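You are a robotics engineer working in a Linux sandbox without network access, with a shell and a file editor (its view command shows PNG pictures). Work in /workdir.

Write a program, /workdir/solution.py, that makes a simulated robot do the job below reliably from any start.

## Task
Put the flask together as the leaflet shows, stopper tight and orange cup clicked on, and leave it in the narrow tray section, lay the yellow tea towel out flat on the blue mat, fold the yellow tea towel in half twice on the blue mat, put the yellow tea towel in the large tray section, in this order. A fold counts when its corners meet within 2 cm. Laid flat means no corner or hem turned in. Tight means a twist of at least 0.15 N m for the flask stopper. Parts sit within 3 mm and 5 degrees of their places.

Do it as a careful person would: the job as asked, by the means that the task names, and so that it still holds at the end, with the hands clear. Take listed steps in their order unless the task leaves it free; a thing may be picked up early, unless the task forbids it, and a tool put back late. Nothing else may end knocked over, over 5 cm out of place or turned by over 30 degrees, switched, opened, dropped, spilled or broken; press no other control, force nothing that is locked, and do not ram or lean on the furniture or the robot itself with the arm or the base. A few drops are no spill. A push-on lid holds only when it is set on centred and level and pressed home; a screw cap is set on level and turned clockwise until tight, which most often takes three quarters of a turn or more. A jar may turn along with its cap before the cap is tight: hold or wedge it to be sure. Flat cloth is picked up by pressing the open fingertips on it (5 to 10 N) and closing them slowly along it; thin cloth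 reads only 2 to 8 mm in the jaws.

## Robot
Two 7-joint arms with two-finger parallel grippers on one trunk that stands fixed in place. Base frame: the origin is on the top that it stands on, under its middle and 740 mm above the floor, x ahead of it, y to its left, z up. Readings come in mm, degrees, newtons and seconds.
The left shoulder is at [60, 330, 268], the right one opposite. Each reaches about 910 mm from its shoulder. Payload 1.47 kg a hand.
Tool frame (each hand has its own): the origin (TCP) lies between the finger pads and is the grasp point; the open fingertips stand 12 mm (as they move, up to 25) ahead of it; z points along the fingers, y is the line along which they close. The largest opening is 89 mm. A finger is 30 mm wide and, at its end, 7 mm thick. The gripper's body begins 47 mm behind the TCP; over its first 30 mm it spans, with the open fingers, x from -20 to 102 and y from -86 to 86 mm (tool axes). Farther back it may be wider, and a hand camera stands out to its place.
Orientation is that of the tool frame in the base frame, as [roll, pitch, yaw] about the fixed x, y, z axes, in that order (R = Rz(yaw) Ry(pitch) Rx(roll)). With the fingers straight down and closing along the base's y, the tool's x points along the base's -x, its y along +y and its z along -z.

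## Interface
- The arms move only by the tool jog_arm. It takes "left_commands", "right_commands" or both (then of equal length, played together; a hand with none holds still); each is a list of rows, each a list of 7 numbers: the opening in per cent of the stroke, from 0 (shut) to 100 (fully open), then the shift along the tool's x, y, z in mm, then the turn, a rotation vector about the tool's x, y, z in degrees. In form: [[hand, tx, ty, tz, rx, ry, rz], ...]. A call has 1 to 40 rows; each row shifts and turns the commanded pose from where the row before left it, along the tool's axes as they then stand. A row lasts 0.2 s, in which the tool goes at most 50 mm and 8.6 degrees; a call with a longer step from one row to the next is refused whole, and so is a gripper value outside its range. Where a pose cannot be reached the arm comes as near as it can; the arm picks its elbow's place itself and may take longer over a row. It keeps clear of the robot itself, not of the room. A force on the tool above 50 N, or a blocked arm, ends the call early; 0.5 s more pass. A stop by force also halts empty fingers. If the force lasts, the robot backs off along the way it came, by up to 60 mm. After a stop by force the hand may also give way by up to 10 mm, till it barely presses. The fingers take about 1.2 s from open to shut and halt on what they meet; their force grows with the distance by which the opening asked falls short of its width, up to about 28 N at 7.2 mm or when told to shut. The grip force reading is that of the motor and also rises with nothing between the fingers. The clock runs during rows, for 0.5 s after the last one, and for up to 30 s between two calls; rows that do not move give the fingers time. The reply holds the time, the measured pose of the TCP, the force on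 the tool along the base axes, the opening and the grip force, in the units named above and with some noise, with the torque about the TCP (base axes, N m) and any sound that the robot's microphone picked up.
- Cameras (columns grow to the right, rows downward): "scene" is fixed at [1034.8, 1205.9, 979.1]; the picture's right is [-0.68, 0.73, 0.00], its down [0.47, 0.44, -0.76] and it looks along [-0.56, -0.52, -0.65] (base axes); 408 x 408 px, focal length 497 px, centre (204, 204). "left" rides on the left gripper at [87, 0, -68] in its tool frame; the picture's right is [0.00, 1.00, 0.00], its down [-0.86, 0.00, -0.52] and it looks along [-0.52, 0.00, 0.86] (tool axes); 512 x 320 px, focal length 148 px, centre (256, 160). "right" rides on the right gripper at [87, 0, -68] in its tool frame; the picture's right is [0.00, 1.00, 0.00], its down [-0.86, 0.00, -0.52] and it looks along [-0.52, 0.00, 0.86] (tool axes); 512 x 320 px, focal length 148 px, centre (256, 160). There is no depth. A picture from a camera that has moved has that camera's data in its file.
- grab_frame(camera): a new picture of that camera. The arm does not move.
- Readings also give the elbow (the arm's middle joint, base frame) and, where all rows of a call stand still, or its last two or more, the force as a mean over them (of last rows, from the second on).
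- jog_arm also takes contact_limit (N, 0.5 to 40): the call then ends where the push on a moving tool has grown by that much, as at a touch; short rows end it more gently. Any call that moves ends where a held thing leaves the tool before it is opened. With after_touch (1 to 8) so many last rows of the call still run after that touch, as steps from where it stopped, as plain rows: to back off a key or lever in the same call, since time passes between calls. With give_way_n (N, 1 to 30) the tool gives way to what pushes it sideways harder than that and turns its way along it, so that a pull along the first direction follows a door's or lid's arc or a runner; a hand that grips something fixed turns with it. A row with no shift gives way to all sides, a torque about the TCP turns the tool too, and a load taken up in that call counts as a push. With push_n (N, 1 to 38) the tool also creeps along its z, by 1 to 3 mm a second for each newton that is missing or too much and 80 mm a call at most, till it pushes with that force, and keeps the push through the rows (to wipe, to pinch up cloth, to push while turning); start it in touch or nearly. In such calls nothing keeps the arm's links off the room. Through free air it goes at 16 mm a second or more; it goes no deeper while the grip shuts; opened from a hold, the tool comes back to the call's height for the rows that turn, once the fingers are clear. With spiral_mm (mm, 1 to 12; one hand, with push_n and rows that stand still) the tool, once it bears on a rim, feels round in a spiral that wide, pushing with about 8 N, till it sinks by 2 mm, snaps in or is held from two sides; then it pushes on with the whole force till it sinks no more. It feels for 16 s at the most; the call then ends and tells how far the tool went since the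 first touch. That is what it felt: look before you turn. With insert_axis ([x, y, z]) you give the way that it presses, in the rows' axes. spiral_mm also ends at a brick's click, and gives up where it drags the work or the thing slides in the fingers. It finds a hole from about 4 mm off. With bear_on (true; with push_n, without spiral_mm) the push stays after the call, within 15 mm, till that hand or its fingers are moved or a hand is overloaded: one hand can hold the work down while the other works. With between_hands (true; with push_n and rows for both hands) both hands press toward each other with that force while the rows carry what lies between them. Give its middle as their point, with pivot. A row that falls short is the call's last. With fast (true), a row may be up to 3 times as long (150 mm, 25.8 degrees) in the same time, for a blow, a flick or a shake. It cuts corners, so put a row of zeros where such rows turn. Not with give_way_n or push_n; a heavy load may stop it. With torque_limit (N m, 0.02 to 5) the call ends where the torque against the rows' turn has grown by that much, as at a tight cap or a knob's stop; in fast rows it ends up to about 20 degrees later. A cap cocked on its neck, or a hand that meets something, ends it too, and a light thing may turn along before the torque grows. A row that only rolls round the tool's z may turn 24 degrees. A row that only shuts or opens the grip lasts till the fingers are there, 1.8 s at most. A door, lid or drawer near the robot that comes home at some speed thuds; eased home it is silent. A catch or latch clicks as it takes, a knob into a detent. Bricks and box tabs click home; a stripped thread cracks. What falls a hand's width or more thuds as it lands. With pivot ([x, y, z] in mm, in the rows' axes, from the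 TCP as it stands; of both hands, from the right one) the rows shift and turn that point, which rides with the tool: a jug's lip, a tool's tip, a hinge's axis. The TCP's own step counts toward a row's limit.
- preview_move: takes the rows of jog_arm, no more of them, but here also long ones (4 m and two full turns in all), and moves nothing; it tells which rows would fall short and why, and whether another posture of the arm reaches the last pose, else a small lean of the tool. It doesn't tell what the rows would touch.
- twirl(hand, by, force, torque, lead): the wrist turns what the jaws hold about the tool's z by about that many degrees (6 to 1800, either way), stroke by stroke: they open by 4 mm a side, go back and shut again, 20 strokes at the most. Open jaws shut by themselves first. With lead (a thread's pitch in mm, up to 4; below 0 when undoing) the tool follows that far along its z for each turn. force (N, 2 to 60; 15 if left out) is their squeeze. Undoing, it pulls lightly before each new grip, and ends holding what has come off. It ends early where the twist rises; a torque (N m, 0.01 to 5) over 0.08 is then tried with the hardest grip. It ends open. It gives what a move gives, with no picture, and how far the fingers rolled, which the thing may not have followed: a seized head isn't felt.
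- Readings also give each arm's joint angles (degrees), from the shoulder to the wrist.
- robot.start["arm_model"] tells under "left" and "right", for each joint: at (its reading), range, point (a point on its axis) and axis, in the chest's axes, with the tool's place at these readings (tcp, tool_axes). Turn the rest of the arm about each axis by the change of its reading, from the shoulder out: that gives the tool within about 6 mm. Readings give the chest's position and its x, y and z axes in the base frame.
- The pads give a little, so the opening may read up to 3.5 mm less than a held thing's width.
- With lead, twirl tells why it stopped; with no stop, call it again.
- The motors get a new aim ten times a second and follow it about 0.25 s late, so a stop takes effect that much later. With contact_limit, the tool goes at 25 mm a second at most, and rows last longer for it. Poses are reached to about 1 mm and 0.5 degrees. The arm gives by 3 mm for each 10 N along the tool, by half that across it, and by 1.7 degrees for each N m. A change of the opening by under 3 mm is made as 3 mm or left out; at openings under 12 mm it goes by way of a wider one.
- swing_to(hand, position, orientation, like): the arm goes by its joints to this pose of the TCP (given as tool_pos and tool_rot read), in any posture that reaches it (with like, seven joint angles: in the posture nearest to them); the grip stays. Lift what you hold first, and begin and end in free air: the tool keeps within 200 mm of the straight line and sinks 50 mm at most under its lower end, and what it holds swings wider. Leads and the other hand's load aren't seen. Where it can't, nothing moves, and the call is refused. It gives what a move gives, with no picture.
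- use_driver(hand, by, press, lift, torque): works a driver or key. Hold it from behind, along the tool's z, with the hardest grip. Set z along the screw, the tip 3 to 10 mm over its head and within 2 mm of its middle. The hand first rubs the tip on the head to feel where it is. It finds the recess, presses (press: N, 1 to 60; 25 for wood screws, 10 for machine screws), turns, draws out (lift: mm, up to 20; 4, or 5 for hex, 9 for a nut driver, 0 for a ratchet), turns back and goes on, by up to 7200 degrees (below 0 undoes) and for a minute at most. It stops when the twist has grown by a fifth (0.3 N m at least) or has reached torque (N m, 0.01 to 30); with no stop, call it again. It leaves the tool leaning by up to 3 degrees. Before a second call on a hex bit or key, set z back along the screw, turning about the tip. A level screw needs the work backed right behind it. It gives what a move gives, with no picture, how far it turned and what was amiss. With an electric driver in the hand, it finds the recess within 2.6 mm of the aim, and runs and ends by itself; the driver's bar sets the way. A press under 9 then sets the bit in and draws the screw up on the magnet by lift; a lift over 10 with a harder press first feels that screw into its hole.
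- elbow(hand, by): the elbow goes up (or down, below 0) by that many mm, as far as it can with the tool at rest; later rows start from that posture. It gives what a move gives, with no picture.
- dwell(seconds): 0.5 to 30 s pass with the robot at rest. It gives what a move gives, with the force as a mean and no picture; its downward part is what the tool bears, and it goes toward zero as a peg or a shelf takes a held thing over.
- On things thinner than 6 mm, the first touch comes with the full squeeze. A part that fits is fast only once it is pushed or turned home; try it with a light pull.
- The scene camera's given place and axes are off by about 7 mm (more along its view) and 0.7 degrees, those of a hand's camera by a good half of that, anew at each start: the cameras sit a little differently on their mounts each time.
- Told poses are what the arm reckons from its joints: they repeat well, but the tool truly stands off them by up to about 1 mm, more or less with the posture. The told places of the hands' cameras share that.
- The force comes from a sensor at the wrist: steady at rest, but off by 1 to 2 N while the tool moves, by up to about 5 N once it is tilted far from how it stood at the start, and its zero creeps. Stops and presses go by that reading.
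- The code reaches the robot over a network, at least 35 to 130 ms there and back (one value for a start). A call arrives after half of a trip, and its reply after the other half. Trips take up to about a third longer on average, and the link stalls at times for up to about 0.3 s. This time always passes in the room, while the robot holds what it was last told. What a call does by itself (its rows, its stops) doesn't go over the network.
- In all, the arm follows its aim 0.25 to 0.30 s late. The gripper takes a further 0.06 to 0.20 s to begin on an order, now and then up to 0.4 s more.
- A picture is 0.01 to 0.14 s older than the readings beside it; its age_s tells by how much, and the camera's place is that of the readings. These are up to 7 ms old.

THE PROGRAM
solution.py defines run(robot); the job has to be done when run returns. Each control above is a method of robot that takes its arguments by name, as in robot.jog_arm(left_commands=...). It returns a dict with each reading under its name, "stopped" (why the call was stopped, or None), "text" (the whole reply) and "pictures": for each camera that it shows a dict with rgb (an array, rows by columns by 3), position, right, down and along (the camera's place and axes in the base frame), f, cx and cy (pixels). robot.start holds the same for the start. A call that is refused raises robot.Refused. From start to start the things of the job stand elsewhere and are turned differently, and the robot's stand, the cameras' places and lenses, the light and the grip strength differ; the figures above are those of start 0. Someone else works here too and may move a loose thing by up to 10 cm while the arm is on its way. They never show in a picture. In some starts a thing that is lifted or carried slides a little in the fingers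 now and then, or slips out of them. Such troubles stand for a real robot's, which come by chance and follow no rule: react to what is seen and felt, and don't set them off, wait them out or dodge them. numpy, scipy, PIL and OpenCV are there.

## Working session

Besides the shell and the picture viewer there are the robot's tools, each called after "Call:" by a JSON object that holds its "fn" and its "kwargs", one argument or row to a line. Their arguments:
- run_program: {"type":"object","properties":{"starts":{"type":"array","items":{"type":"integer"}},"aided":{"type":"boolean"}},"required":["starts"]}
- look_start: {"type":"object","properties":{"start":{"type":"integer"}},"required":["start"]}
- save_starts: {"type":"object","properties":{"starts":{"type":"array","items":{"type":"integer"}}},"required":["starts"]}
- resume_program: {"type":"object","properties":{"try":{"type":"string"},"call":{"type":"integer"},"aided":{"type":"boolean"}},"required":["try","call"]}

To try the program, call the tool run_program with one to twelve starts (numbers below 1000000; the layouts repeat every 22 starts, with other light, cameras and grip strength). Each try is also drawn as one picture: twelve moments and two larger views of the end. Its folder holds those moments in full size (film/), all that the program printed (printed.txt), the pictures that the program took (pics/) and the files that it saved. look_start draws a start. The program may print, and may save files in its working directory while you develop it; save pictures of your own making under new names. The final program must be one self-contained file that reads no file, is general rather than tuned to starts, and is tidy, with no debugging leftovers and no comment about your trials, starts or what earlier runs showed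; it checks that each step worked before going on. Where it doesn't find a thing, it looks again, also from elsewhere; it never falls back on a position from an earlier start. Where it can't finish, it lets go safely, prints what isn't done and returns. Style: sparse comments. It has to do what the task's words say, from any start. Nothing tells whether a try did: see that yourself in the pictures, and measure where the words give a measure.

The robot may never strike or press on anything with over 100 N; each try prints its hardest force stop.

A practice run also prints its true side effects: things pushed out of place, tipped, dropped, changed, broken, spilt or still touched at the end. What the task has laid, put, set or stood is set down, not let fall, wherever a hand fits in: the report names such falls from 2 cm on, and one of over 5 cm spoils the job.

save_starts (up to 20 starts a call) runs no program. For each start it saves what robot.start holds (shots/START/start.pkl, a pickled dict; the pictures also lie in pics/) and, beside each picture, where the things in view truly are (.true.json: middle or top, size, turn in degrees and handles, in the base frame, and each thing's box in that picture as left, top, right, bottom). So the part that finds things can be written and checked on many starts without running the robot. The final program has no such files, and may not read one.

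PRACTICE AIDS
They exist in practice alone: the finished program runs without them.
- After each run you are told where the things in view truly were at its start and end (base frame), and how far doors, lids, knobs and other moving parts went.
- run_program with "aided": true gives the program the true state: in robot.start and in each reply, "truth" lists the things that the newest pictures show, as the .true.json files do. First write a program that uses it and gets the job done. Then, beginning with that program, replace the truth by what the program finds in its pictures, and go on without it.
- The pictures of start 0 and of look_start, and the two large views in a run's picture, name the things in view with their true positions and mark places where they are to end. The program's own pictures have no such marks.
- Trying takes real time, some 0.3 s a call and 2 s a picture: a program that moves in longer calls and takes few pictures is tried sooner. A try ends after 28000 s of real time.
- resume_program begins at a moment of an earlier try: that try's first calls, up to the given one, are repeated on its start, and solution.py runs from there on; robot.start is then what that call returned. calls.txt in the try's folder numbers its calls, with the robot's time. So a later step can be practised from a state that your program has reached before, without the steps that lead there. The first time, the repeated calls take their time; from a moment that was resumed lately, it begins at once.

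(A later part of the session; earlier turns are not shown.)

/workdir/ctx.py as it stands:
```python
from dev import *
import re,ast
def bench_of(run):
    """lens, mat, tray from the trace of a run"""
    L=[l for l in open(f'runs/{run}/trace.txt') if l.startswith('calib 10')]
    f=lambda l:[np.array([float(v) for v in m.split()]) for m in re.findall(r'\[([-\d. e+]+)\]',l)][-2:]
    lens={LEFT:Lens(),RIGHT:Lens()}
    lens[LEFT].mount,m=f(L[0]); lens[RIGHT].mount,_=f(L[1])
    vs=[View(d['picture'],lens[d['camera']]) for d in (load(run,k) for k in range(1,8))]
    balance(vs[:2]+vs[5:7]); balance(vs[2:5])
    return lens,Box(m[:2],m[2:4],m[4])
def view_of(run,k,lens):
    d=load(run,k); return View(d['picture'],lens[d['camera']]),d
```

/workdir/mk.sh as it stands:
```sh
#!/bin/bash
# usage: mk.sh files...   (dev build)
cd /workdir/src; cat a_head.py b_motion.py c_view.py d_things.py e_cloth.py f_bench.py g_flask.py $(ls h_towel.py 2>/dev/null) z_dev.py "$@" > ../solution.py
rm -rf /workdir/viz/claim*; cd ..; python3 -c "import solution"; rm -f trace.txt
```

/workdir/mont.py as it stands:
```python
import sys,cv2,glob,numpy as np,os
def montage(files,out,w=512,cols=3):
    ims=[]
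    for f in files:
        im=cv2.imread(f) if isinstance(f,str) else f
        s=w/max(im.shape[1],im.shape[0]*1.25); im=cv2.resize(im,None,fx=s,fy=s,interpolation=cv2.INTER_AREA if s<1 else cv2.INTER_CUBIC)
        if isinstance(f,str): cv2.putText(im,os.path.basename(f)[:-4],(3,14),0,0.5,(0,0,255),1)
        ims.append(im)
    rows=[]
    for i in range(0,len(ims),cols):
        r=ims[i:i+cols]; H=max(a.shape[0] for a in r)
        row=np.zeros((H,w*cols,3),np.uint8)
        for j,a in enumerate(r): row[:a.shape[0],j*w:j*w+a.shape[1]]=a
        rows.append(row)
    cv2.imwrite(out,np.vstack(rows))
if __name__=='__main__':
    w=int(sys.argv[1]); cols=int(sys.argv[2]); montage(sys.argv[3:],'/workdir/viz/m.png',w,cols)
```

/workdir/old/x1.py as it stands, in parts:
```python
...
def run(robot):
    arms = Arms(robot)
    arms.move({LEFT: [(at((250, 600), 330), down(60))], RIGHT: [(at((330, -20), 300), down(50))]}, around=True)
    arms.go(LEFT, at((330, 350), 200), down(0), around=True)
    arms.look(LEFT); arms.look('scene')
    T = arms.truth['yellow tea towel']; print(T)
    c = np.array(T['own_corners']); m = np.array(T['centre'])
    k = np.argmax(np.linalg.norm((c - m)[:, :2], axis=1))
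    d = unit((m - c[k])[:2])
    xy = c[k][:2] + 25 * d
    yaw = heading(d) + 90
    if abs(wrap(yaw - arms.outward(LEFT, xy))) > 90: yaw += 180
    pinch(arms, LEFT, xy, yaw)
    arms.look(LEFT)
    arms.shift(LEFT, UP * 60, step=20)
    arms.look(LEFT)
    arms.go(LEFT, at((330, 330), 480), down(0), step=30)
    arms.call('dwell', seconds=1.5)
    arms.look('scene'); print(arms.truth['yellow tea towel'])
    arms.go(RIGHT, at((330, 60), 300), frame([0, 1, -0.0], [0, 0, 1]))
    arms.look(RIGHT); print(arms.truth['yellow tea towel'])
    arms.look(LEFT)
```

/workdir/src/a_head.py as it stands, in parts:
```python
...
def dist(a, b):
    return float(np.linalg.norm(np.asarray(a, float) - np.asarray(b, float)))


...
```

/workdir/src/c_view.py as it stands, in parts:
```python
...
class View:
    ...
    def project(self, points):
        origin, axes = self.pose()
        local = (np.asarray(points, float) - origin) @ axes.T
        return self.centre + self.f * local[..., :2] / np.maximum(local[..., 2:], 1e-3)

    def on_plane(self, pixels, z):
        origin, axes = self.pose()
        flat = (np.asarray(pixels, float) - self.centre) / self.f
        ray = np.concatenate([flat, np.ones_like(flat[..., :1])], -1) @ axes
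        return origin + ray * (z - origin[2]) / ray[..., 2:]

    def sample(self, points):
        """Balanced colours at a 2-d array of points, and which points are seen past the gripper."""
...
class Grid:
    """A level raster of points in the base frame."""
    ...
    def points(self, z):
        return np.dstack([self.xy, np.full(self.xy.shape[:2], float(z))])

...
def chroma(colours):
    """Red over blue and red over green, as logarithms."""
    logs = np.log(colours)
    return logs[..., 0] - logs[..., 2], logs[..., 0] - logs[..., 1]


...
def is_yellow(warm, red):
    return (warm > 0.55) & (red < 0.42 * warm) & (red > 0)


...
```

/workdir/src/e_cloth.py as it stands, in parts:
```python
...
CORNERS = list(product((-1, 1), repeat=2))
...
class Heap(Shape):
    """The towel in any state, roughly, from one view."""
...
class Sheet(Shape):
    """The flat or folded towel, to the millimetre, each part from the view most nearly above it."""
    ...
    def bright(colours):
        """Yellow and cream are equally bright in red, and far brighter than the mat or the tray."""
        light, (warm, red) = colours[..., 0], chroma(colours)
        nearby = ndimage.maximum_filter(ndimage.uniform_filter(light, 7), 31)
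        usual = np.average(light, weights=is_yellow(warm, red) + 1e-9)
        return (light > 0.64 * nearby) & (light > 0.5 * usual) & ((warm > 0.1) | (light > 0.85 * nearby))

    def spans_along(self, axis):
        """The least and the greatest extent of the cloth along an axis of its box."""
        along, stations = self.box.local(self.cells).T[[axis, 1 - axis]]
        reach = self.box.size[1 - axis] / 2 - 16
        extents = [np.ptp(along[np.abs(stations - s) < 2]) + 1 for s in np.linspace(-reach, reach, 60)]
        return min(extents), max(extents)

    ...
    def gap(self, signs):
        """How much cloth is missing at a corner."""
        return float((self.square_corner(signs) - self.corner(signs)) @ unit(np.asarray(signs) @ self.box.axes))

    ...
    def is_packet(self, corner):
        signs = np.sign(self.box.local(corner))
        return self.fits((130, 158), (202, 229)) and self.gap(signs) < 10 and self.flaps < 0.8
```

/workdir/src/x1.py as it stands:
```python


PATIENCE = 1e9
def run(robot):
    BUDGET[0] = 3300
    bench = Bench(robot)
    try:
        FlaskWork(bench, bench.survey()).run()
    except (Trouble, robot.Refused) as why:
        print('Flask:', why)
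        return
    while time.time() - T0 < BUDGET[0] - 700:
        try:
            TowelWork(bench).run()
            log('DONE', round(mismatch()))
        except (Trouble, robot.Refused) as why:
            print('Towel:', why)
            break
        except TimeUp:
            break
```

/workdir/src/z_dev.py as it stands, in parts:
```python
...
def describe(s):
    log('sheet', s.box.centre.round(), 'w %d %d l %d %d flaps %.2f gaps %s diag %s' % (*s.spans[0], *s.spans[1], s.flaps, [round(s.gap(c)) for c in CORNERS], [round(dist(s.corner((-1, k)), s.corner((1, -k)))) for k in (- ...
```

View /workdir/viz/m.png

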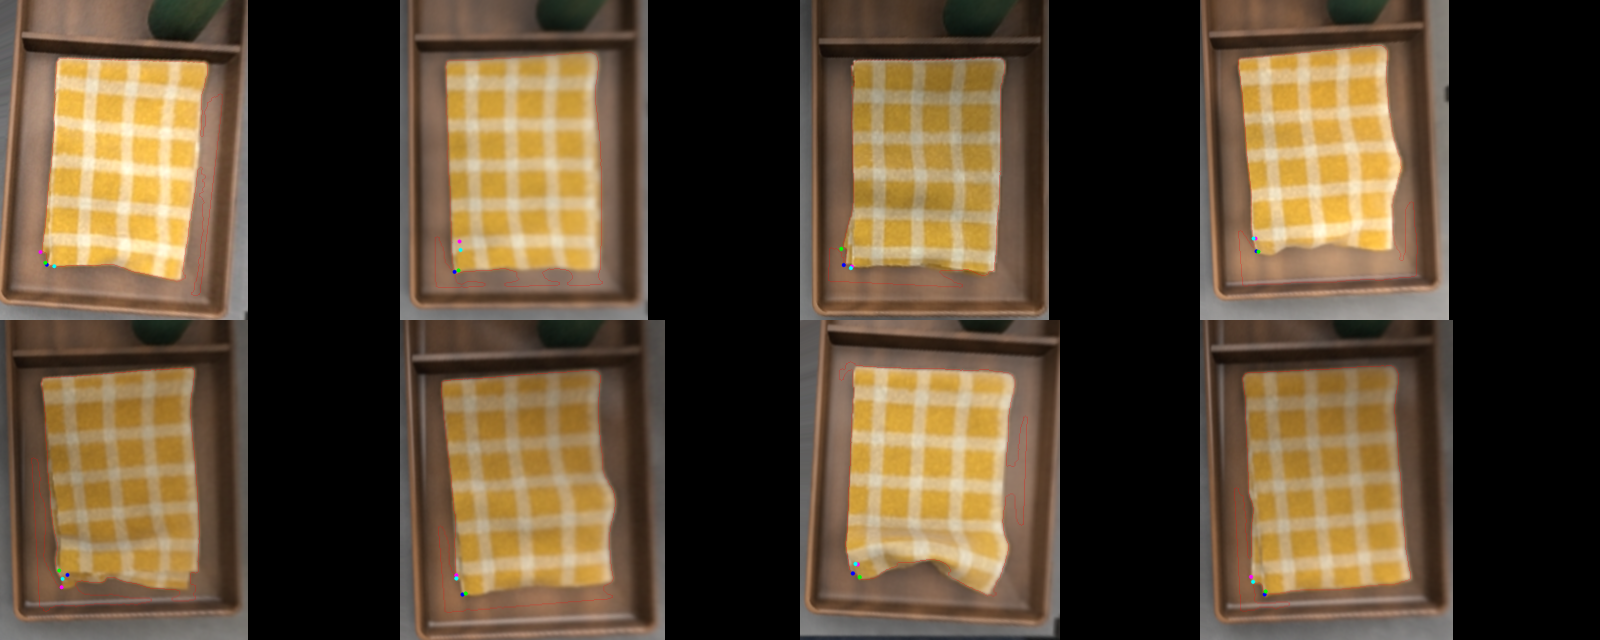

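```bash
cd /workdir; python3 - <<'E'
import re
s=open('src/e_cloth.py').read()
old=s[s.index("        light, (warm, red) = colours[..., 0], chroma(colours)"):s.index("    def spans_along")]
new='''        light, (warm, red) = colours[..., 0], chroma(cv2.blur(colours, (3, 3)))
        nearby = ndimage.maximum_filter(ndimage.uniform_filter(light, 7), 31)
        usual = np.average(light, weights=is_yellow(warm, red) + 1e-9)
        brown = (red > 0.5 * warm) & (red > 0.15) & (light < 0.9 * usual)
        return (light > 0.64 * nearby) & (light > 0.5 * usual) & ((warm > 0.1) | (light > 0.85 * nearby)) & ~brown

'''
open('src/e_cloth.py','w').write(s.replace(old,new))
E
./mk.sh x1.py; cat dev.py | head -30
cat > t_tr.py <<'E'
from ctx import *
from mont import montage
ims=[]
L={69:[82,83,84,85],71:[51,52,92,93],72:[67,68,69,70,71],74:[46,47,48,49,87,88,89,90,91],75:[51,52],76:[60,61,62],78:[67,68,69,70,71],79:[65,66,67]}
for st,ks in L.items():
    run='059_start%d'%st
    lens,mat=bench_of(run)
    for k in ks:
        v,d=view_of(run,k,lens); t=d['truth']['yellow tea towel']; c=np.array(t['own_corners'])
        z=13 if c[0,1]>640 else 8
        rough=Heap(v,mat,z).box
        s=Sheet([v],rough,z)
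        mm=max(dist(a[:2],b[:2]) for a in c for b in c)
        print(st,k,'tray' if z==13 else 'mat ','w %d %d l %d %d flaps %.2f gaps %s'%(*s.spans[0],*s.spans[1],s.flaps,[round(s.gap(q)) for q in CORNERS]),'mm',round(mm),'top',t['top_z'],s.is_packet(c[0]), c.round().astype(int).tolist())
        if z==13:
            g=Grid(rough.centre - rough.size / 2 - 45, rough.centre + rough.size / 2 + 45, 1.0)
            im=np.clip(v.sample(g.points(13))[0],0,255).astype(np.uint8)[...,::-1].copy()
            im=cv2.resize(im,None,fx=2,fy=2)
            for p in s.outline: cv2.circle(im,tuple((2*(p-g.low))[::-1].astype(int).tolist()),1,(0,0,255))
            for q,col in zip(c,[(255,0,0),(0,255,0),(255,0,255),(255,255,0)]):
                p=v.on_plane(v.project(q),13)[:2]; cv2.circle(im,tuple((2*(p-g.low))[::-1].astype(int).tolist()),5,col,-1)
            cv2.putText(im,f'{st}:{k} {round(mm)}',(10,40),0,1.3,(255,255,255),3)
            ims.append(cv2.resize(im,(400,490)))
n=8
while len(ims)%n: ims.append(ims[0]*0)
cv2.imwrite('viz/m.png',cv2.resize(np.vstack([np.hstack(ims[i:i+n]) for i in range(0,len(ims),n)]),None,fx=0.6,fy=0.6,interpolation=cv2.INTER_AREA))
E
python3 t_tr.py
```

```text
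import pickle,sys,numpy as np,cv2,glob,os,time
def log(*a):
    if VERBOSE[0]: print(*a)
VERBOSE=[True]
for f in ['a_head','b_motion','c_view','d_things','e_cloth']:
    if os.path.exists(f'/workdir/src/{f}.py'): exec(compile(open(f'/workdir/src/{f}.py').read(),f,'exec'))
def load(run,k): return pickle.load(open(f'/workdir/runs/{run}/data/{k:03d}.pkl','rb'))
def top_image(v,grid=None,z=0):
    c,seen=v.sample((grid or TABLE).points(z)); c=np.clip(c,0,255)*np.where(seen,1,0.3)[...,None]
    return np.ascontiguousarray(c.astype(np.uint8)[::-1,::-1,::-1])
69 82 mat  w 147 153 l 222 226 flaps 0.41 gaps [-2, -3, 0, 0] mm 8 top 17.0 True [[437, 555, 16], [441, 559, 12], [443, 553, 7], [441, 551, 2]]
69 83 tray w 141 155 l 209 226 flaps 0.30 gaps [3, -2, 2, -2] mm 21 top 32.0 True [[417, 750, 20], [418, 748, 8], [406, 743, 11], [422, 757, 7]]
69 84 tray w 144 154 l 212 226 flaps 0.30 gaps [3, -2, 1, -1] mm 19 top 27.0 True [[419, 747, 17], [420, 745, 8], [408, 743, 9], [422, 756, 7]]
69 85 tray w 148 154 l 217 226 flaps 0.21 gaps [3, -2, 1, 0] mm 12 top 26.0 True [[425, 750, 19], [426, 746, 11], [414, 745, 12], [424, 751, 7]]
71 51 mat  w 146 152 l 215 217 flaps 0.26 gaps [2, -1, 1, 5] mm 9 top 16.0 True [[440, 551, 5], [442, 544, 12], [440, 553, 2], [441, 551, 4]]
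71 52 tray w 142 156 l 182 214 flaps 0.25 gaps [1, 0, -5, -13] mm 9 top 51.0 False [[434, 745, 15], [435, 752, 24], [428, 749, 7], [427, 747, 9]]
71 92 mat  w 145 155 l 220 224 flaps 0.26 gaps [-4, 1, 1, 6] mm 16 top 21.0 True [[441, 554, 2], [444, 552, 2], [435, 565, 2], [435, 564, 10]]
71 93 tray w 148 161 l 190 211 flaps 0.26 gaps [2, -1, -6, -4] mm 26 top 39.0 False [[415, 745, 7], [439, 754, 7], [423, 747, 11], [431, 747, 18]]
72 67 mat  w 146 153 l 222 227 flaps 0.28 gaps [-1, -1, 1, 1] mm 10 top 18.0 True [[440, 560, 10], [440, 553, 10], [441, 555, 2], [442, 550, 3]]
72 68 tray w 150 155 l 212 222 flaps 0.35 gaps [2, 0, 0, 2] mm 28 top 36.0 True [[429, 747, 18], [425, 751, 26], [401, 752, 7], [410, 753, 7]]
72 69 tray w 150 154 l 214 223 flaps 0.29 gaps [3, -1, 1, 3] mm 32 top 33.0 True [[433, 746, 12], [430, 748, 15], [402, 752, 7], [409, 754, 7]]
72 70 tray w 147 157 l 219 226 flaps 0.34 gaps [4, -2, 8, 7] mm 34 top 30.0 True [[453, 746, 8], [451, 748, 12], [420, 753, 7], [427, 756, 7]]
72 71 tray w 150 157 l 220 228 flaps 0.31 gaps [4, -2, 3, 12] mm 29 top 31.0 True [[454, 747, 7], [454, 749, 29], [426, 756, 7], [432, 758, 7]]
74 46 mat  w 148 157 l 211 222 flaps 0.29 gaps [-1, -1, 1, 5] mm 35 top 24.0 True [[453, 548, 10], [421, 562, 7], [443, 546, 7], [438, 548, 5]]
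74 47 tray w 150 158 l 202 217 flaps 0.27 gaps [1, 6, 3, -6] mm 27 top 34.0 False [[412, 756, 29], [421, 781, 17], [422, 765, 23], [421, 765, 12]]
74 48 tray w 149 156 l 212 221 flaps 0.42 gaps [1, 3, 5, -2] mm 35 top 28.0 True [[427, 757, 8], [440, 789, 8], [432, 766, 10], [433, 765, 8]]
74 49 tray w 148 155 l 211 221 flaps 0.29 gaps [1, 1, 5, 0] mm 33 top 28.0 True [[441, 758, 14], [444, 791, 7], [443, 768, 12], [444, 780, 8]]
74 87 mat  w 145 153 l 215 217 flaps 0.33 gaps [0, -1, 0, 2] mm 5 top 16.0 True [[441, 554, 8], [442, 553, 2], [437, 552, 13], [438, 554, 12]]
74 88 tray w 145 152 l 203 216 flaps 0.29 gaps [3, -2, -3, 0] mm 21 top 28.0 True [[406, 746, 9], [390, 743, 7], [406, 754, 15], [408, 753, 13]]
74 89 tray w 144 152 l 202 217 flaps 0.29 gaps [3, -3, -2, 1] mm 20 top 29.0 True [[406, 746, 10], [389, 744, 7], [407, 753, 15], [407, 752, 13]]
74 90 tray w 145 157 l 211 218 flaps 0.30 gaps [1, -2, -2, -2] mm 25 top 27.0 True [[420, 750, 10], [404, 747, 7], [421, 765, 16], [421, 756, 16]]
74 91 tray w 146 161 l 214 218 flaps 0.30 gaps [1, -1, -1, -1] mm 24 top 21.0 False [[425, 754, 10], [409, 750, 7], [426, 767, 16], [426, 760, 16]]
75 51 mat  w 144 151 l 220 222 flaps 0.24 gaps [1, -3, 1, 3] mm 7 top 17.0 True [[440, 559, 6], [439, 552, 9], [441, 555, 2], [444, 553, 3]]
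75 52 tray w 144 164 l 197 233 flaps 0.30 gaps [1, 1, -10, -4] mm 15 top 29.0 False [[411, 759, 7], [411, 761, 9], [397, 758, 9], [397, 756, 10]]
76 60 mat  w 146 154 l 216 218 flaps 0.23 gaps [1, -1, 0, 2] mm 6 top 15.0 True [[437, 502, 5], [439, 497, 12], [440, 503, 2], [442, 501, 3]]
76 61 tray w 146 165 l 209 231 flaps 0.32 gaps [1, -3, -22, -3] mm 25 top 41.0 False [[398, 699, 21], [390, 691, 36], [415, 693, 7], [405, 694, 10]]
76 62 tray w 143 155 l 212 226 flaps 0.26 gaps [1, -3, 7, 7] mm 12 top 29.0 True [[416, 702, 12], [413, 697, 20], [424, 702, 7], [424, 694, 7]]
78 67 mat  w 146 155 l 220 225 flaps 0.26 gaps [1, -3, 1, 1] mm 9 top 17.0 True [[439, 508, 10], [438, 501, 10], [440, 505, 3], [444, 500, 4]]
78 68 tray w 147 157 l 206 212 flaps 0.29 gaps [1, 0, -7, 6] mm 19 top 28.0 True [[400, 711, 11], [399, 714, 12], [382, 705, 7], [385, 705, 9]]
78 69 tray w 147 163 l 206 214 flaps 0.28 gaps [0, 0, -21, 4] mm 19 top 28.0 False [[399, 710, 11], [398, 712, 12], [381, 703, 7], [384, 703, 9]]
78 70 tray w 147 168 l 203 219 flaps 0.31 gaps [0, 0, -9, 1] mm 23 top 29.0 False [[413, 714, 10], [411, 716, 12], [394, 701, 7], [398, 702, 8]]
78 71 tray w 148 171 l 211 223 flaps 0.25 gaps [2, 1, -8, 1] mm 22 top 21.0 False [[418, 716, 10], [414, 717, 12], [401, 702, 7], [406, 704, 8]]
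79 65 mat  w 145 151 l 217 221 flaps 0.25 gaps [-2, 0, 2, -1] mm 10 top 18.0 True [[437, 546, 18], [438, 556, 11], [441, 549, 4], [442, 552, 2]]
79 66 tray w 143 153 l 200 212 flaps 0.24 gaps [1, -1, 3, 0] mm 12 top 33.0 False [[448, 771, 21], [451, 768, 19], [455, 771, 9], [459, 776, 7]]
79 67 tray w 145 153 l 209 216 flaps 0.26 gaps [1, 0, 4, -1] mm 7 top 27.0 True [[461, 774, 12], [463, 773, 10], [462, 772, 8], [460, 779, 7]]
```

View /workdir/viz/m.png

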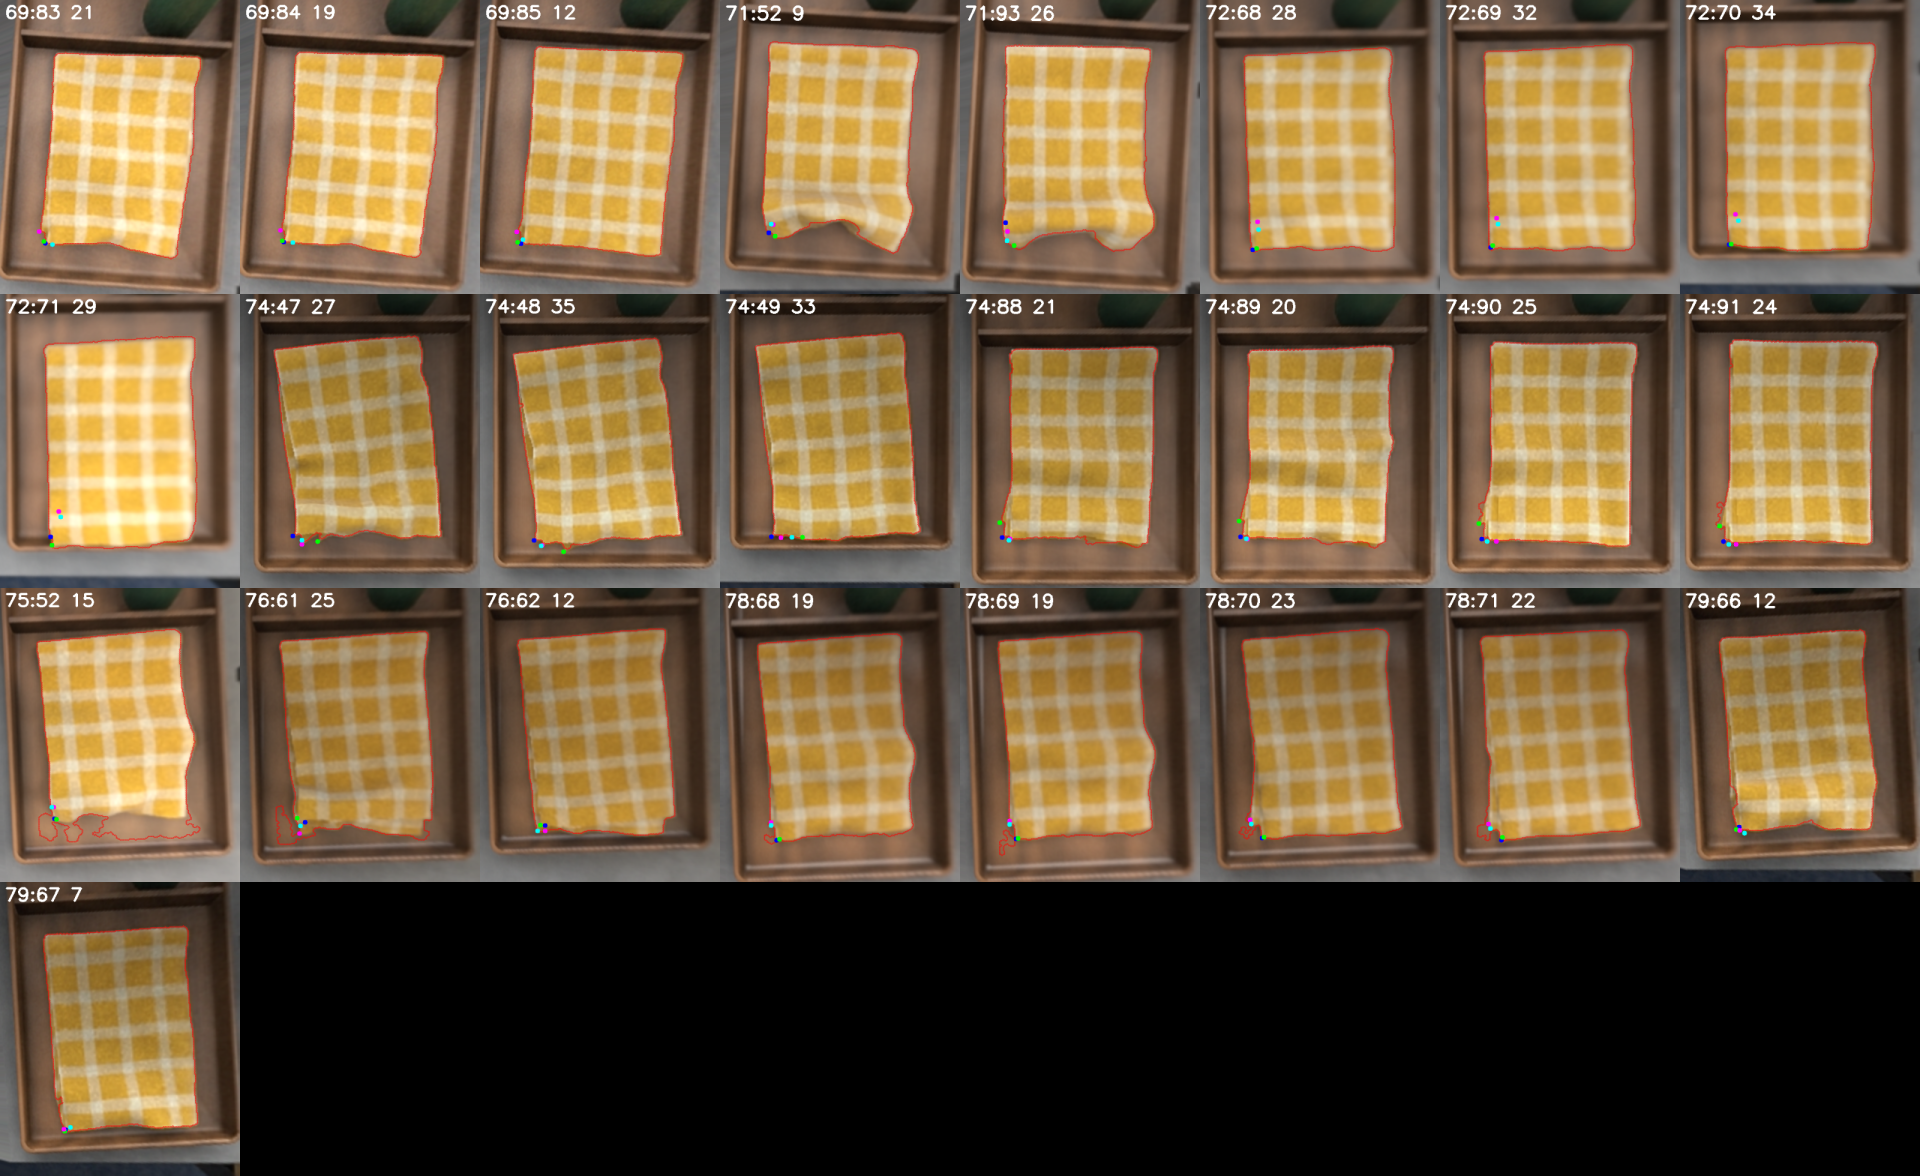

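```bash
cd /workdir; sed -n '/def stow/,/def run/p' runs/047_start33/solution.py; for d in runs/045_start* runs/047_start*; do awk -v d=$d '/^STAGE/{st=$2; if(st=="stow") print "==",d, last} /^VARIANT/{if(st=="stow")print} /^pinch/{if(st=="stow") print} /^   TOWEL/{last=$0; if(st=="stow") print}' $d/trace.txt | sed -e 's/   TOWEL//' | cut -c1-150; done
```

```text
    def stow(self):
        arms, bench = self.arms, self.bench
        bench.check_tray()
        for attempt in range(4):
            place = bench.tray.world((NARROW_AT, 45))
            arms.set_grip({LEFT: 82})
            arms.travel(LEFT, at(self.neck, CLEAR + 30), down(WORK_YAW), over=CLEAR + 30)
            held = self.grasp(FLASK, at(self.neck, self.foot + FLASK.height), WORK_YAW, 82)
            if attempt == 0:
                self.free_right_hand()
            stood = held and self.stand(FLASK, place, TRAY_FLOOR, 0)
            self.find_flask(*[(place, TRAY_FLOOR), (self.neck, self.foot)][::1 if stood else -1])
            if not (stood and self.press(ORANGE_CUP, 0)) and not self.press(ORANGE_CUP, 20):
                raise Trouble('the orange cup has come off its seat')
            for part in PARTS: tr(part)
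            if self.foot == TRAY_FLOOR and dist(self.neck, place) < 15:
                return
        raise Trouble('the flask does not stand in the narrow section')

    def run(self):
    def stow(self, packet):
        """Lift the folded towel by its crease and draw it into the large section over the rim, its open end trailing."""
        log('STAGE stow')
        self.bench.check_tray()
        tray, bite = self.bench.tray, 74
        packet = self.see(at(packet.box.corner((0, -1)) + (-20, 35), 210), 10)
        along = packet.box.axes[1]
        edge = packet.box.corner((0, -1)) + along * FRINGE
        if not self.take_edge(edge, -along, bite, 9):
            return False
        if not self.draw(edge, along, [(120, 100), (160, 170), (160, 235)]):
            return False
        self.bench.look(LEFT); tw()
        line, yaw = (tray.centre, tray.axes[0]), tray.yaw - 90
        self.draw(*line, [(200, 235)], 30, yaw)
        self.draw(*line, [(205, 175)], 20, yaw)
        self.bench.look(LEFT); tw()
        self.draw(*line, [(170, 148), (110, 103), (50, 55), (0, 24)], 20, yaw)
        self.bench.look(LEFT); tw()
        VAR['stow'] = (VAR['stow'] + 1) % 2
        log('VARIANT stow', VAR['stow'])
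        if VAR['stow']:
            self.arms.jog({LEFT: [[g, 0, -np.sign(self.arms.rot(LEFT)[0, 1]) * 5, 0, 0, 0, 0] for g in (24, 35, 46, 57)]})
        self.release([LEFT], opening=50)
        packet = self.see(at(tray.world((LARGE_AT, 0)) - (20, 0), 260), 18)
        log('note outside', large_section(tray).outside(packet.outline).max())
        return (large_section(tray).outside(packet.outline).max() < 12
                and np.abs(packet.box.size - PACKET[::-1] - 2 * FRINGE).max() < 28)

    def run(self):
== runs/045_start26  [[434, 574, 13], [437, 539, 28], [441, 557, 2], [443, 550, 10]] 0.26 33.0 d [35, 18, 18, 26, 13, 7]
 [[434, 574, 13], [437, 539, 28], [441, 557, 2], [443, 550, 10]] 0.26 33.0 d [35, 18, 18, 26, 13, 7]
pinch [('left', array([370., 411.,  24.]), 7.9, 'c1@144')]
 [[425, 521, 77], [417, 529, 112], [432, 486, 84], [433, 497, 92]] 0.05 281.0 d [11, 36, 46, 25, 36, 11]
 [[178, 875, 31], [181, 862, 52], [230, 886, 21], [218, 886, 29]] 0.06 221.0 d [13, 53, 55, 41, 44, 12]
 [[197, 879, 14], [235, 880, 30], [226, 888, 7], [218, 886, 12]] 0.19 69.0 d [38, 30, 12, 22, 18, 8]
 [[197, 879, 13], [235, 880, 29], [226, 888, 7], [217, 886, 11]] 0.25 36.0 d [38, 30, 12, 21, 19, 9]
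== runs/045_start27  [[455, 552, 10], [427, 555, 5], [443, 548, 37], [452, 531, 18]] 0.25 37.0 d [28, 13, 17, 21, 35, 19]
 [[455, 552, 10], [427, 555, 5], [443, 548, 37], [452, 531, 18]] 0.25 37.0 d [28, 13, 17, 21, 35, 19]
pinch [('left', array([377., 413.,  25.]), 13.2, 'c3@139')]
 [[447, 493, 80], [426, 499, 84], [412, 525, 57], [447, 535, 110]] 0.06 273.0 d [22, 47, 30, 42, 42, 36]
 [[251, 900, 19], [251, 877, 23], [224, 869, 12], [210, 895, 50]] 0.06 212.0 d [23, 41, 28, 41, 45, 30]
 [[268, 903, 15], [265, 877, 9], [224, 861, 17], [266, 894, 12]] 0.21 61.0 d [26, 61, 44, 9, 17, 53]
 [[268, 902, 16], [265, 877, 9], [224, 861, 17], [267, 894, 12]] 0.26 45.0 d [25, 60, 44, 8, 17, 54]
== runs/045_start29  [[445, 470, 30], [446, 465, 18], [421, 505, 17], [449, 493, 2]] 0.28 30.0 d [5, 42, 47, 23, 28, 30]
 [[445, 470, 30], [446, 465, 18], [421, 505, 17], [449, 493, 2]] 0.28 30.0 d [5, 42, 47, 23, 28, 30]
pinch [('left', array([376., 352.,  25.]), 11.1, 'c1@133')]
 [[446, 465, 97], [431, 461, 89], [435, 441, 53], [427, 421, 50]] 0.07 268.0 d [16, 26, 20, 48, 40, 22]
 [[221, 850, 37], [227, 834, 28], [253, 836, 9], [275, 815, 7]] 0.08 206.0 d [17, 35, 26, 64, 52, 30]
 [[248, 849, 25], [249, 831, 20], [248, 840, 13], [284, 812, 7]] 0.2 55.0 d [18, 9, 9, 52, 40, 46]
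 [[246, 849, 26], [248, 831, 20], [247, 840, 12], [284, 812, 7]] 0.22 49.0 d [18, 9, 9, 53, 41, 46]
== runs/045_start31  [[444, 535, 25], [449, 542, 9], [447, 551, 8], [448, 550, 5]] 0.26 25.0 d [9, 16, 9, 16, 8, 1]
 [[444, 535, 25], [449, 542, 9], [447, 551, 8], [448, 550, 5]] 0.26 25.0 d [9, 16, 9, 16, 8, 1]
pinch [('left', array([381., 406.,  25.]), 11.2, 'c0@143')]
 [[440, 535, 101], [443, 519, 97], [448, 500, 82], [438, 491, 74]] 0.06 271.0 d [16, 36, 20, 44, 28, 13]
 [[176, 861, 40], [189, 869, 34], [206, 878, 19], [220, 873, 12]] 0.06 213.0 d [15, 34, 19, 46, 31, 15]
 [[222, 881, 23], [228, 886, 11], [239, 888, 11], [238, 877, 7]] 0.18 62.0 d [8, 18, 11, 16, 13, 11]
 [[222, 881, 23], [228, 886, 11], [239, 888, 12], [238, 877, 7]] 0.22 37.0 d [8, 18, 11, 16, 13, 11]
== runs/045_start32  [[440, 506, 2], [441, 504, 7], [444, 495, 15], [440, 490, 14]] 0.26 22.0 d [2, 12, 9, 16, 14, 6]
 [[440, 506, 2], [441, 504, 7], [444, 495, 15], [440, 490, 14]] 0.26 22.0 d [2, 12, 9, 16, 14, 6]
pinch [('left', array([370., 361.,  25.]), 10.9, 'c3@146')]
 [[430, 437, 68], [432, 446, 73], [440, 463, 91], [440, 473, 99]] 0.07 269.0 d [9, 28, 19, 37, 28, 10]
 [[227, 808, 7], [218, 810, 12], [198, 817, 28], [186, 818, 37]] 0.06 209.0 d [9, 30, 21, 42, 33, 12]
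 [[240, 812, 7], [233, 818, 7], [213, 821, 7], [209, 817, 8]] 0.2 58.0 d [9, 28, 20, 31, 24, 6]
 [[240, 812, 7], [233, 818, 7], [212, 821, 7], [209, 817, 8]] 0.23 36.0 d [9, 29, 21, 31, 24, 5]
== runs/047_start34  [[454, 488, 17], [460, 492, 15], [423, 511, 7], [455, 496, 2]] 0.27 24.0 d [7, 39, 42, 8, 6, 35]
 [[454, 488, 17], [460, 492, 15], [423, 511, 7], [455, 496, 2]] 0.27 24.0 d [7, 39, 42, 8, 6, 35]
pinch [('left', array([377., 353.,  25.]), 10.4, 'c0@155')]
 [[451, 458, 80], [353, 481, 2], [307, 471, 2], [439, 414, 30]] 0.1 265.0 d [101, 145, 47, 46, 109, 144]
 [[500, 734, 13], [504, 853, -42], [410, 644, 28], [453, 735, 1]] 0.15 204.0 d [119, 127, 229, 47, 129, 101]
 [[426, 731, 41], [491, 812, 1], [419, 652, 14], [457, 756, 22]] 0.25 61.0 d [104, 79, 175, 40, 66, 111]
VARIANT stow 0
 [[427, 731, 42], [492, 812, 1], [419, 651, 15], [457, 758, 21]] 0.26 61.0 d [104, 80, 177, 40, 64, 114]
== runs/047_start37  [[438, 549, 15], [435, 544, 10], [441, 540, 17], [446, 545, 14]] 0.26 34.0 d [6, 9, 7, 9, 11, 7]
 [[438, 549, 15], [435, 544, 10], [441, 540, 17], [446, 545, 14]] 0.26 34.0 d [6, 9, 7, 9, 11, 7]
pinch [('left', array([372., 406.,  27.]), 6.5, 'c2@150')]
 [[433, 496, 60], [410, 487, 57], [451, 515, 103], [441, 508, 80]] 0.06 272.0 d [25, 26, 50, 14, 37, 12]
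 [[479, 735, 3], [470, 758, 8], [498, 717, 42], [493, 724, 20]] 0.06 213.0 d [25, 26, 50, 18, 41, 9]
 [[437, 743, 31], [436, 750, 21], [403, 720, 21], [423, 727, 20]] 0.23 62.0 d [7, 41, 45, 21, 26, 21]
VARIANT stow 1
 [[437, 743, 31], [436, 750, 21], [403, 720, 21], [423, 727, 20]] 0.27 39.0 d [7, 41, 45, 21, 26, 21]
== runs/047_start38  [[441, 540, 8], [452, 536, 10], [453, 546, 9], [424, 553, 2]] 0.28 27.0 d [12, 13, 10, 21, 33, 30]
 [[441, 540, 8], [452, 536, 10], [453, 546, 9], [424, 553, 2]] 0.28 27.0 d [12, 13, 10, 21, 33, 30]
pinch [('left', array([374., 403.,  25.]), 10.2, 'c0@152')]
 [[415, 511, 76], [428, 511, 92], [438, 490, 41], [425, 488, 56]] 0.06 270.0 d [13, 31, 23, 25, 23, 13]
 [[493, 775, 17], [489, 761, 34], [461, 753, 9], [466, 763, 3]] 0.07 207.0 d [15, 39, 29, 30, 23, 11]
 [[404, 759, 23], [392, 748, 12], [426, 747, 22], [422, 751, 14]] 0.22 60.0 d [16, 25, 34, 20, 30, 6]
VARIANT stow 1
 [[403, 760, 23], [391, 748, 12], [427, 747, 21], [421, 751, 13]] 0.26 48.0 d [17, 27, 36, 20, 30, 7]
== runs/047_start41  [[436, 511, 6], [429, 505, 5], [414, 516, 17], [425, 493, 7]] 0.27 34.0 d [9, 23, 19, 21, 13, 25]
 [[436, 511, 6], [429, 505, 5], [414, 516, 17], [425, 493, 7]] 0.27 34.0 d [9, 23, 19, 21, 13, 25]
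pinch [('left', array([372., 365.,  26.]), 3.2, 'c3@138')]
 [[443, 433, 41], [431, 437, 48], [410, 462, 46], [424, 447, 83]] 0.07 267.0 d [13, 44, 33, 24, 12, 21]
 [[480, 699, 1], [485, 711, 2], [522, 727, -11], [498, 713, 22]] 0.08 207.0 d [13, 50, 40, 23, 13, 28]
 [[443, 694, 32], [451, 707, 34], [443, 727, 43], [434, 712, 10]] 0.22 61.0 d [15, 33, 22, 20, 18, 17]
VARIANT stow 0
 [[443, 694, 32], [451, 707, 34], [443, 727, 43], [434, 712, 10]] 0.26 51.0 d [15, 33, 22, 20, 18, 17]
== runs/047_start44  [[430, 554, 21], [439, 542, 29], [455, 555, 7], [425, 555, 5]] 0.27 42.0 d [15, 25, 21, 5, 19, 30]
 [[430, 554, 21], [439, 542, 29], [455, 555, 7], [425, 555, 5]] 0.27 42.0 d [15, 25, 21, 5, 19, 30]
pinch [('left', array([379., 410.,  26.]), 10.8, 'c1@145')]
 [[422, 513, 75], [441, 532, 91], [441, 504, 58], [419, 493, 73]] 0.07 268.0 d [27, 21, 28, 20, 45, 25]
 [[478, 782, 12], [497, 755, 30], [464, 764, 1], [457, 784, 11]] 0.07 209.0 d [33, 23, 34, 21, 49, 21]
 [[418, 769, 17], [404, 739, 31], [425, 750, 13], [413, 769, 9]] 0.23 59.0 d [33, 20, 24, 5, 31, 22]
VARIANT stow 1
 [[417, 769, 17], [403, 739, 31], [424, 750, 13], [412, 769, 9]] 0.28 41.0 d [33, 20, 24, 5, 31, 22]
```

```bash
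cd /workdir; for s in 69 71 72 73 74 75 76 78 79; do awk -v d=$s '/^STAGE/{st=$2; if(st=="stow"||st=="fold2") {print "==",d, st; n=0}} /push_n.: 8/{if(st=="stow"||st=="fold2"){print; n=3; next}} /^  \[/{if(n>0){print; n--}}' runs/059_start$s/trace.txt | sed -e 's/q\[.*\] *$//' -e 's/jog_arm//' -e 's/\[[0-9]*|[0-9.]*|[0-9]*\]//' -e "s/{'push_n': 8}/P/" -e 's/ r\[[-0-9,]*\]//' | cut -c1-95 | awk '/==/{print; k=0; next} {k++; if(k<=2) printf "%s |", $0; else {match($0,/w[0-9.]+/); printf " %s", substr($0,RSTART,RLENGTH)} if(k==5) print ""}' | tr -s ' '; done
```

```text
== 69 fold2
 P L p[405.8,129.7,23.9] F[-2.8,-1.4,7.4] M[-0.28,0.05,-0.09] w60.4 g2 | P L p[407.4,155.5,27.3] F[-0.2,-2.4,7.4] M[0.01,-0.06,-0.03] w4.8 g28 | w4.4 w4.4 w4.4
== 69 stow
 P L p[387.5,538.3,18.8] F[-2.8,2.2,7.0] M[0.31,0.07,0.07] w82.8 g4 | P L p[389.7,502.1,28.4] F[-0.7,3.6,7.8] M[-0.05,0.02,-0.02] w10.4 g28 | w8.8 w8.8 w6.4
== 71 fold2
 P L p[403.6,129.6,24.0] F[-4.2,-2.6,7.9] M[-0.14,-0.01,-0.06] w60.8 g2 | P L p[405.2,156.5,27.8] F[-1.9,-3.4,8.5] M[0.11,-0.09,0.02] w8.3 g27 | w8.3 w8.3 w8.3
== 71 stow
 P L p[387.3,528.6,18.8] F[-3.0,1.4,7.3] M[0.38,-0.02,0.11] w83.2 g3 | P L p[388.8,489.4,28.3] F[-0.2,-1.8,6.4] M[-0.07,-0.15,0.02] w7.9 g26 | w7.6 w7.6 w6.8
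== 71 fold2
 P L p[403.0,131.2,24.0] F[-3.1,-2.2,6.7] M[-0.07,-0.07,-0.07] w60.8 g2 | P L p[404.3,157.2,27.6] F[-1.5,-3.8,7.7] M[0.1,-0.07,-0.01] w4.3 g4 | w2.9 w2.9 w2.9
== 71 stow
 P L p[387.4,540.5,20.9] F[-2.2,1.0,6.9] M[0.36,-0.04,0.1] w77.0 g2 | P L p[389.1,503.2,28.5] F[-0.3,-1.8,7.6] M[0.01,-0.11,0.01] w6.8 g24 | w6.8 w6.8 w6.5
== 72 fold2
 P L p[403.8,130.1,23.8] F[-1.9,-2.5,7.2] M[-0.15,0.17,-0.01] w60.5 g2 | P L p[405.5,157.2,27.5] F[0.1,-2.4,7.2] M[0.14,0.06,0.01] w7.6 g22 | w7.6 w7.6 w7.6
== 72 stow
 P L p[388.1,539.4,18.8] F[-3.2,1.3,7.1] M[0.48,0.14,0.1] w82.4 g3 | P L p[390.4,503.2,28.3] F[-1.0,2.5,9.2] M[0.07,0.08,-0.01] w7.6 g21 | w7.6 w7.6 w6.8
== 73 fold2
 P L p[427.8,39.1,23.3] F[-2.8,-1.5,7.3] M[-0.32,0.09,-0.03] w60.5 g2 | P L p[428.1,35.5,28.4] F[-0.4,0.7,2.2] M[0.07,-0.03,-0.01] w29.2 g0 | w2.3 w2.3 w2.3
== 73 fold2
 P L p[424.6,38.0,23.1] F[-1.0,-1.3,7.1] M[-0.33,0.17,-0.01] w60.5 g2 | P L p[425.0,35.2,28.4] F[-2.5,2.6,8.6] M[0.16,0.21,0.02] w23.1 g3 | w10.4 w10.4 w10.4
== 74 fold2
 P L p[399.8,126.0,23.7] F[-4.7,-2.2,7.3] M[-0.23,-0.06,-0.11] w60.5 g2 | P L p[402.2,152.6,27.7] F[-2.7,-2.7,8.0] M[0.02,-0.14,-0.03] w4.3 g4 | w2.8 w2.8 w2.8
== 74 stow
 P L p[395.2,540.5,18.8] F[-2.2,2.2,6.7] M[0.4,-0.06,0.04] w82.5 g4 | P L p[393.9,500.9,28.6] F[-0.7,-1.8,8.3] M[-0.14,-0.08,0.01] w11.5 g25 | w7.1 w7.1 w7.1
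== 74 fold2
 P L p[404.9,132.7,24.2] F[-5.7,-1.9,8.0] M[-0.29,-0.09,-0.16] w60.8 g3 | P L p[407.2,158.9,27.5] F[-1.8,-3.8,7.0] M[0.03,-0.22,-0.03] w6.8 g19 | w6.5 w6.5 w6.5
== 74 stow
 P L p[384.8,535.3,18.9] F[-4.5,2.0,7.1] M[0.39,-0.1,0.12] w83.1 g4 | P L p[387.9,499.0,28.9] F[-0.4,3.4,6.6] M[0.06,-0.14,-0.01] w7.8 g24 | w7.8 w7.1 w6.8
== 75 fold2
 P L p[404.4,128.8,23.1] F[-3.7,-2.2,7.6] M[-0.3,0.21,-0.07] w60.8 g3 | P L p[406.4,155.7,27.3] F[0.1,-3.4,6.8] M[-0.02,0.09,-0.02] w8.1 g27 | w7.5 w7.5 w7.5
== 75 stow
 P L p[385.5,535.5,18.7] F[-1.9,2.1,6.7] M[0.31,0.16,0.06] w83.2 g3 | P L p[388.2,499.2,28.2] F[0.5,4.0,6.8] M[-0.01,0.07,-0.03] w8.3 g28 | w8.1 w8.1 w7.3
== 75 fold2
 P L p[404.1,131.5,23.5] F[-2.8,-1.2,7.6] M[-0.38,0.29,-0.06] w60.3 g2 | P L p[406.0,158.6,27.1] F[0.6,-2.9,6.7] M[-0.06,0.1,-0.03] w9.6 g25 | w9.6 w9.6 w9.6
== 75 fold2
 P L p[400.5,128.9,23.2] F[-2.5,-1.6,7.5] M[-0.36,0.36,-0.05] w60.3 g2 | P L p[402.4,156.4,27.4] F[0.3,-1.9,7.9] M[-0.12,0.09,0.0] w3.9 g28 | w3.1 w3.1 w3.1
== 75 stow
 P L p[386.4,536.5,18.1] F[-1.2,2.5,6.7] M[0.22,0.29,0.04] w83.7 g4 | P L p[388.7,500.1,28.1] F[1.8,3.9,6.6] M[-0.04,0.23,-0.03] w12.7 g28 | w11.7 w8.8 w8.8
== 76 fold2
 P L p[406.6,78.4,23.9] F[-2.3,-1.7,7.3] M[-0.3,0.1,-0.01] w60.8 g2 | P L p[407.9,104.7,27.6] F[-0.9,-1.8,9.2] M[-0.01,-0.01,0.03] w9.2 g27 | w8.8 w8.8 w8.8
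== 76 stow
 P L p[388.8,481.2,18.8] F[-2.8,2.8,7.5] M[0.33,0.05,0.09] w83.6 g3 | P L p[390.7,444.3,28.5] F[-0.6,3.2,7.6] M[0.04,0.0,0.01] w8.0 g25 | w7.6 w7.6 w6.8
== 78 fold2
 P L p[405.1,76.7,23.8] F[-2.8,-2.3,6.9] M[-0.14,0.07,-0.07] w60.5 g2 | P L p[406.2,103.2,27.4] F[-0.8,-3.1,7.7] M[0.15,-0.01,-0.03] w6.5 g15 | w5.2 w5.2 w5.2
== 78 stow
 P L p[384.9,485.9,19.0] F[-3.2,1.7,7.5] M[0.43,0.07,0.09] w83.2 g3 | P L p[387.6,448.9,28.4] F[-0.9,3.9,7.9] M[0.09,0.06,-0.04] w7.9 g21 | w7.6 w7.6 w6.8
== 79 fold2
 P L p[406.5,128.5,24.3] F[-3.6,-2.1,7.8] M[-0.21,0.08,-0.06] w60.9 g2 | P L p[408.2,154.0,27.7] F[-0.6,-4.0,7.8] M[0.03,-0.01,0.01] w6.8 g18 | w6.5 w6.5 w6.5
== 79 stow
 P L p[389.1,535.6,18.9] F[-1.9,1.0,6.6] M[0.38,0.11,0.11] w83.3 g3 | P L p[391.5,499.6,28.7] F[0.0,2.8,7.5] M[0.14,0.08,0.0] w10.9 g22 | w9.9 w9.9 w2.4
== 79 fold2
 P L p[405.8,128.3,24.3] F[-2.2,-2.1,7.3] M[-0.16,0.06,-0.02] w60.9 g2 | P L p[407.5,154.4,27.7] F[-0.7,-3.5,7.9] M[0.11,-0.08,0.0] w7.1 g19 | w6.5 w6.5 w6.5
== 79 stow
 P L p[387.4,533.9,19.0] F[-2.1,1.2,6.7] M[0.36,0.1,0.13] w83.3 g3 | P L p[389.6,493.5,28.2] F[-0.1,-2.6,7.6] M[-0.07,0.02,0.01] w12.2 g22 | w11.9 w11.9 w10.9
```

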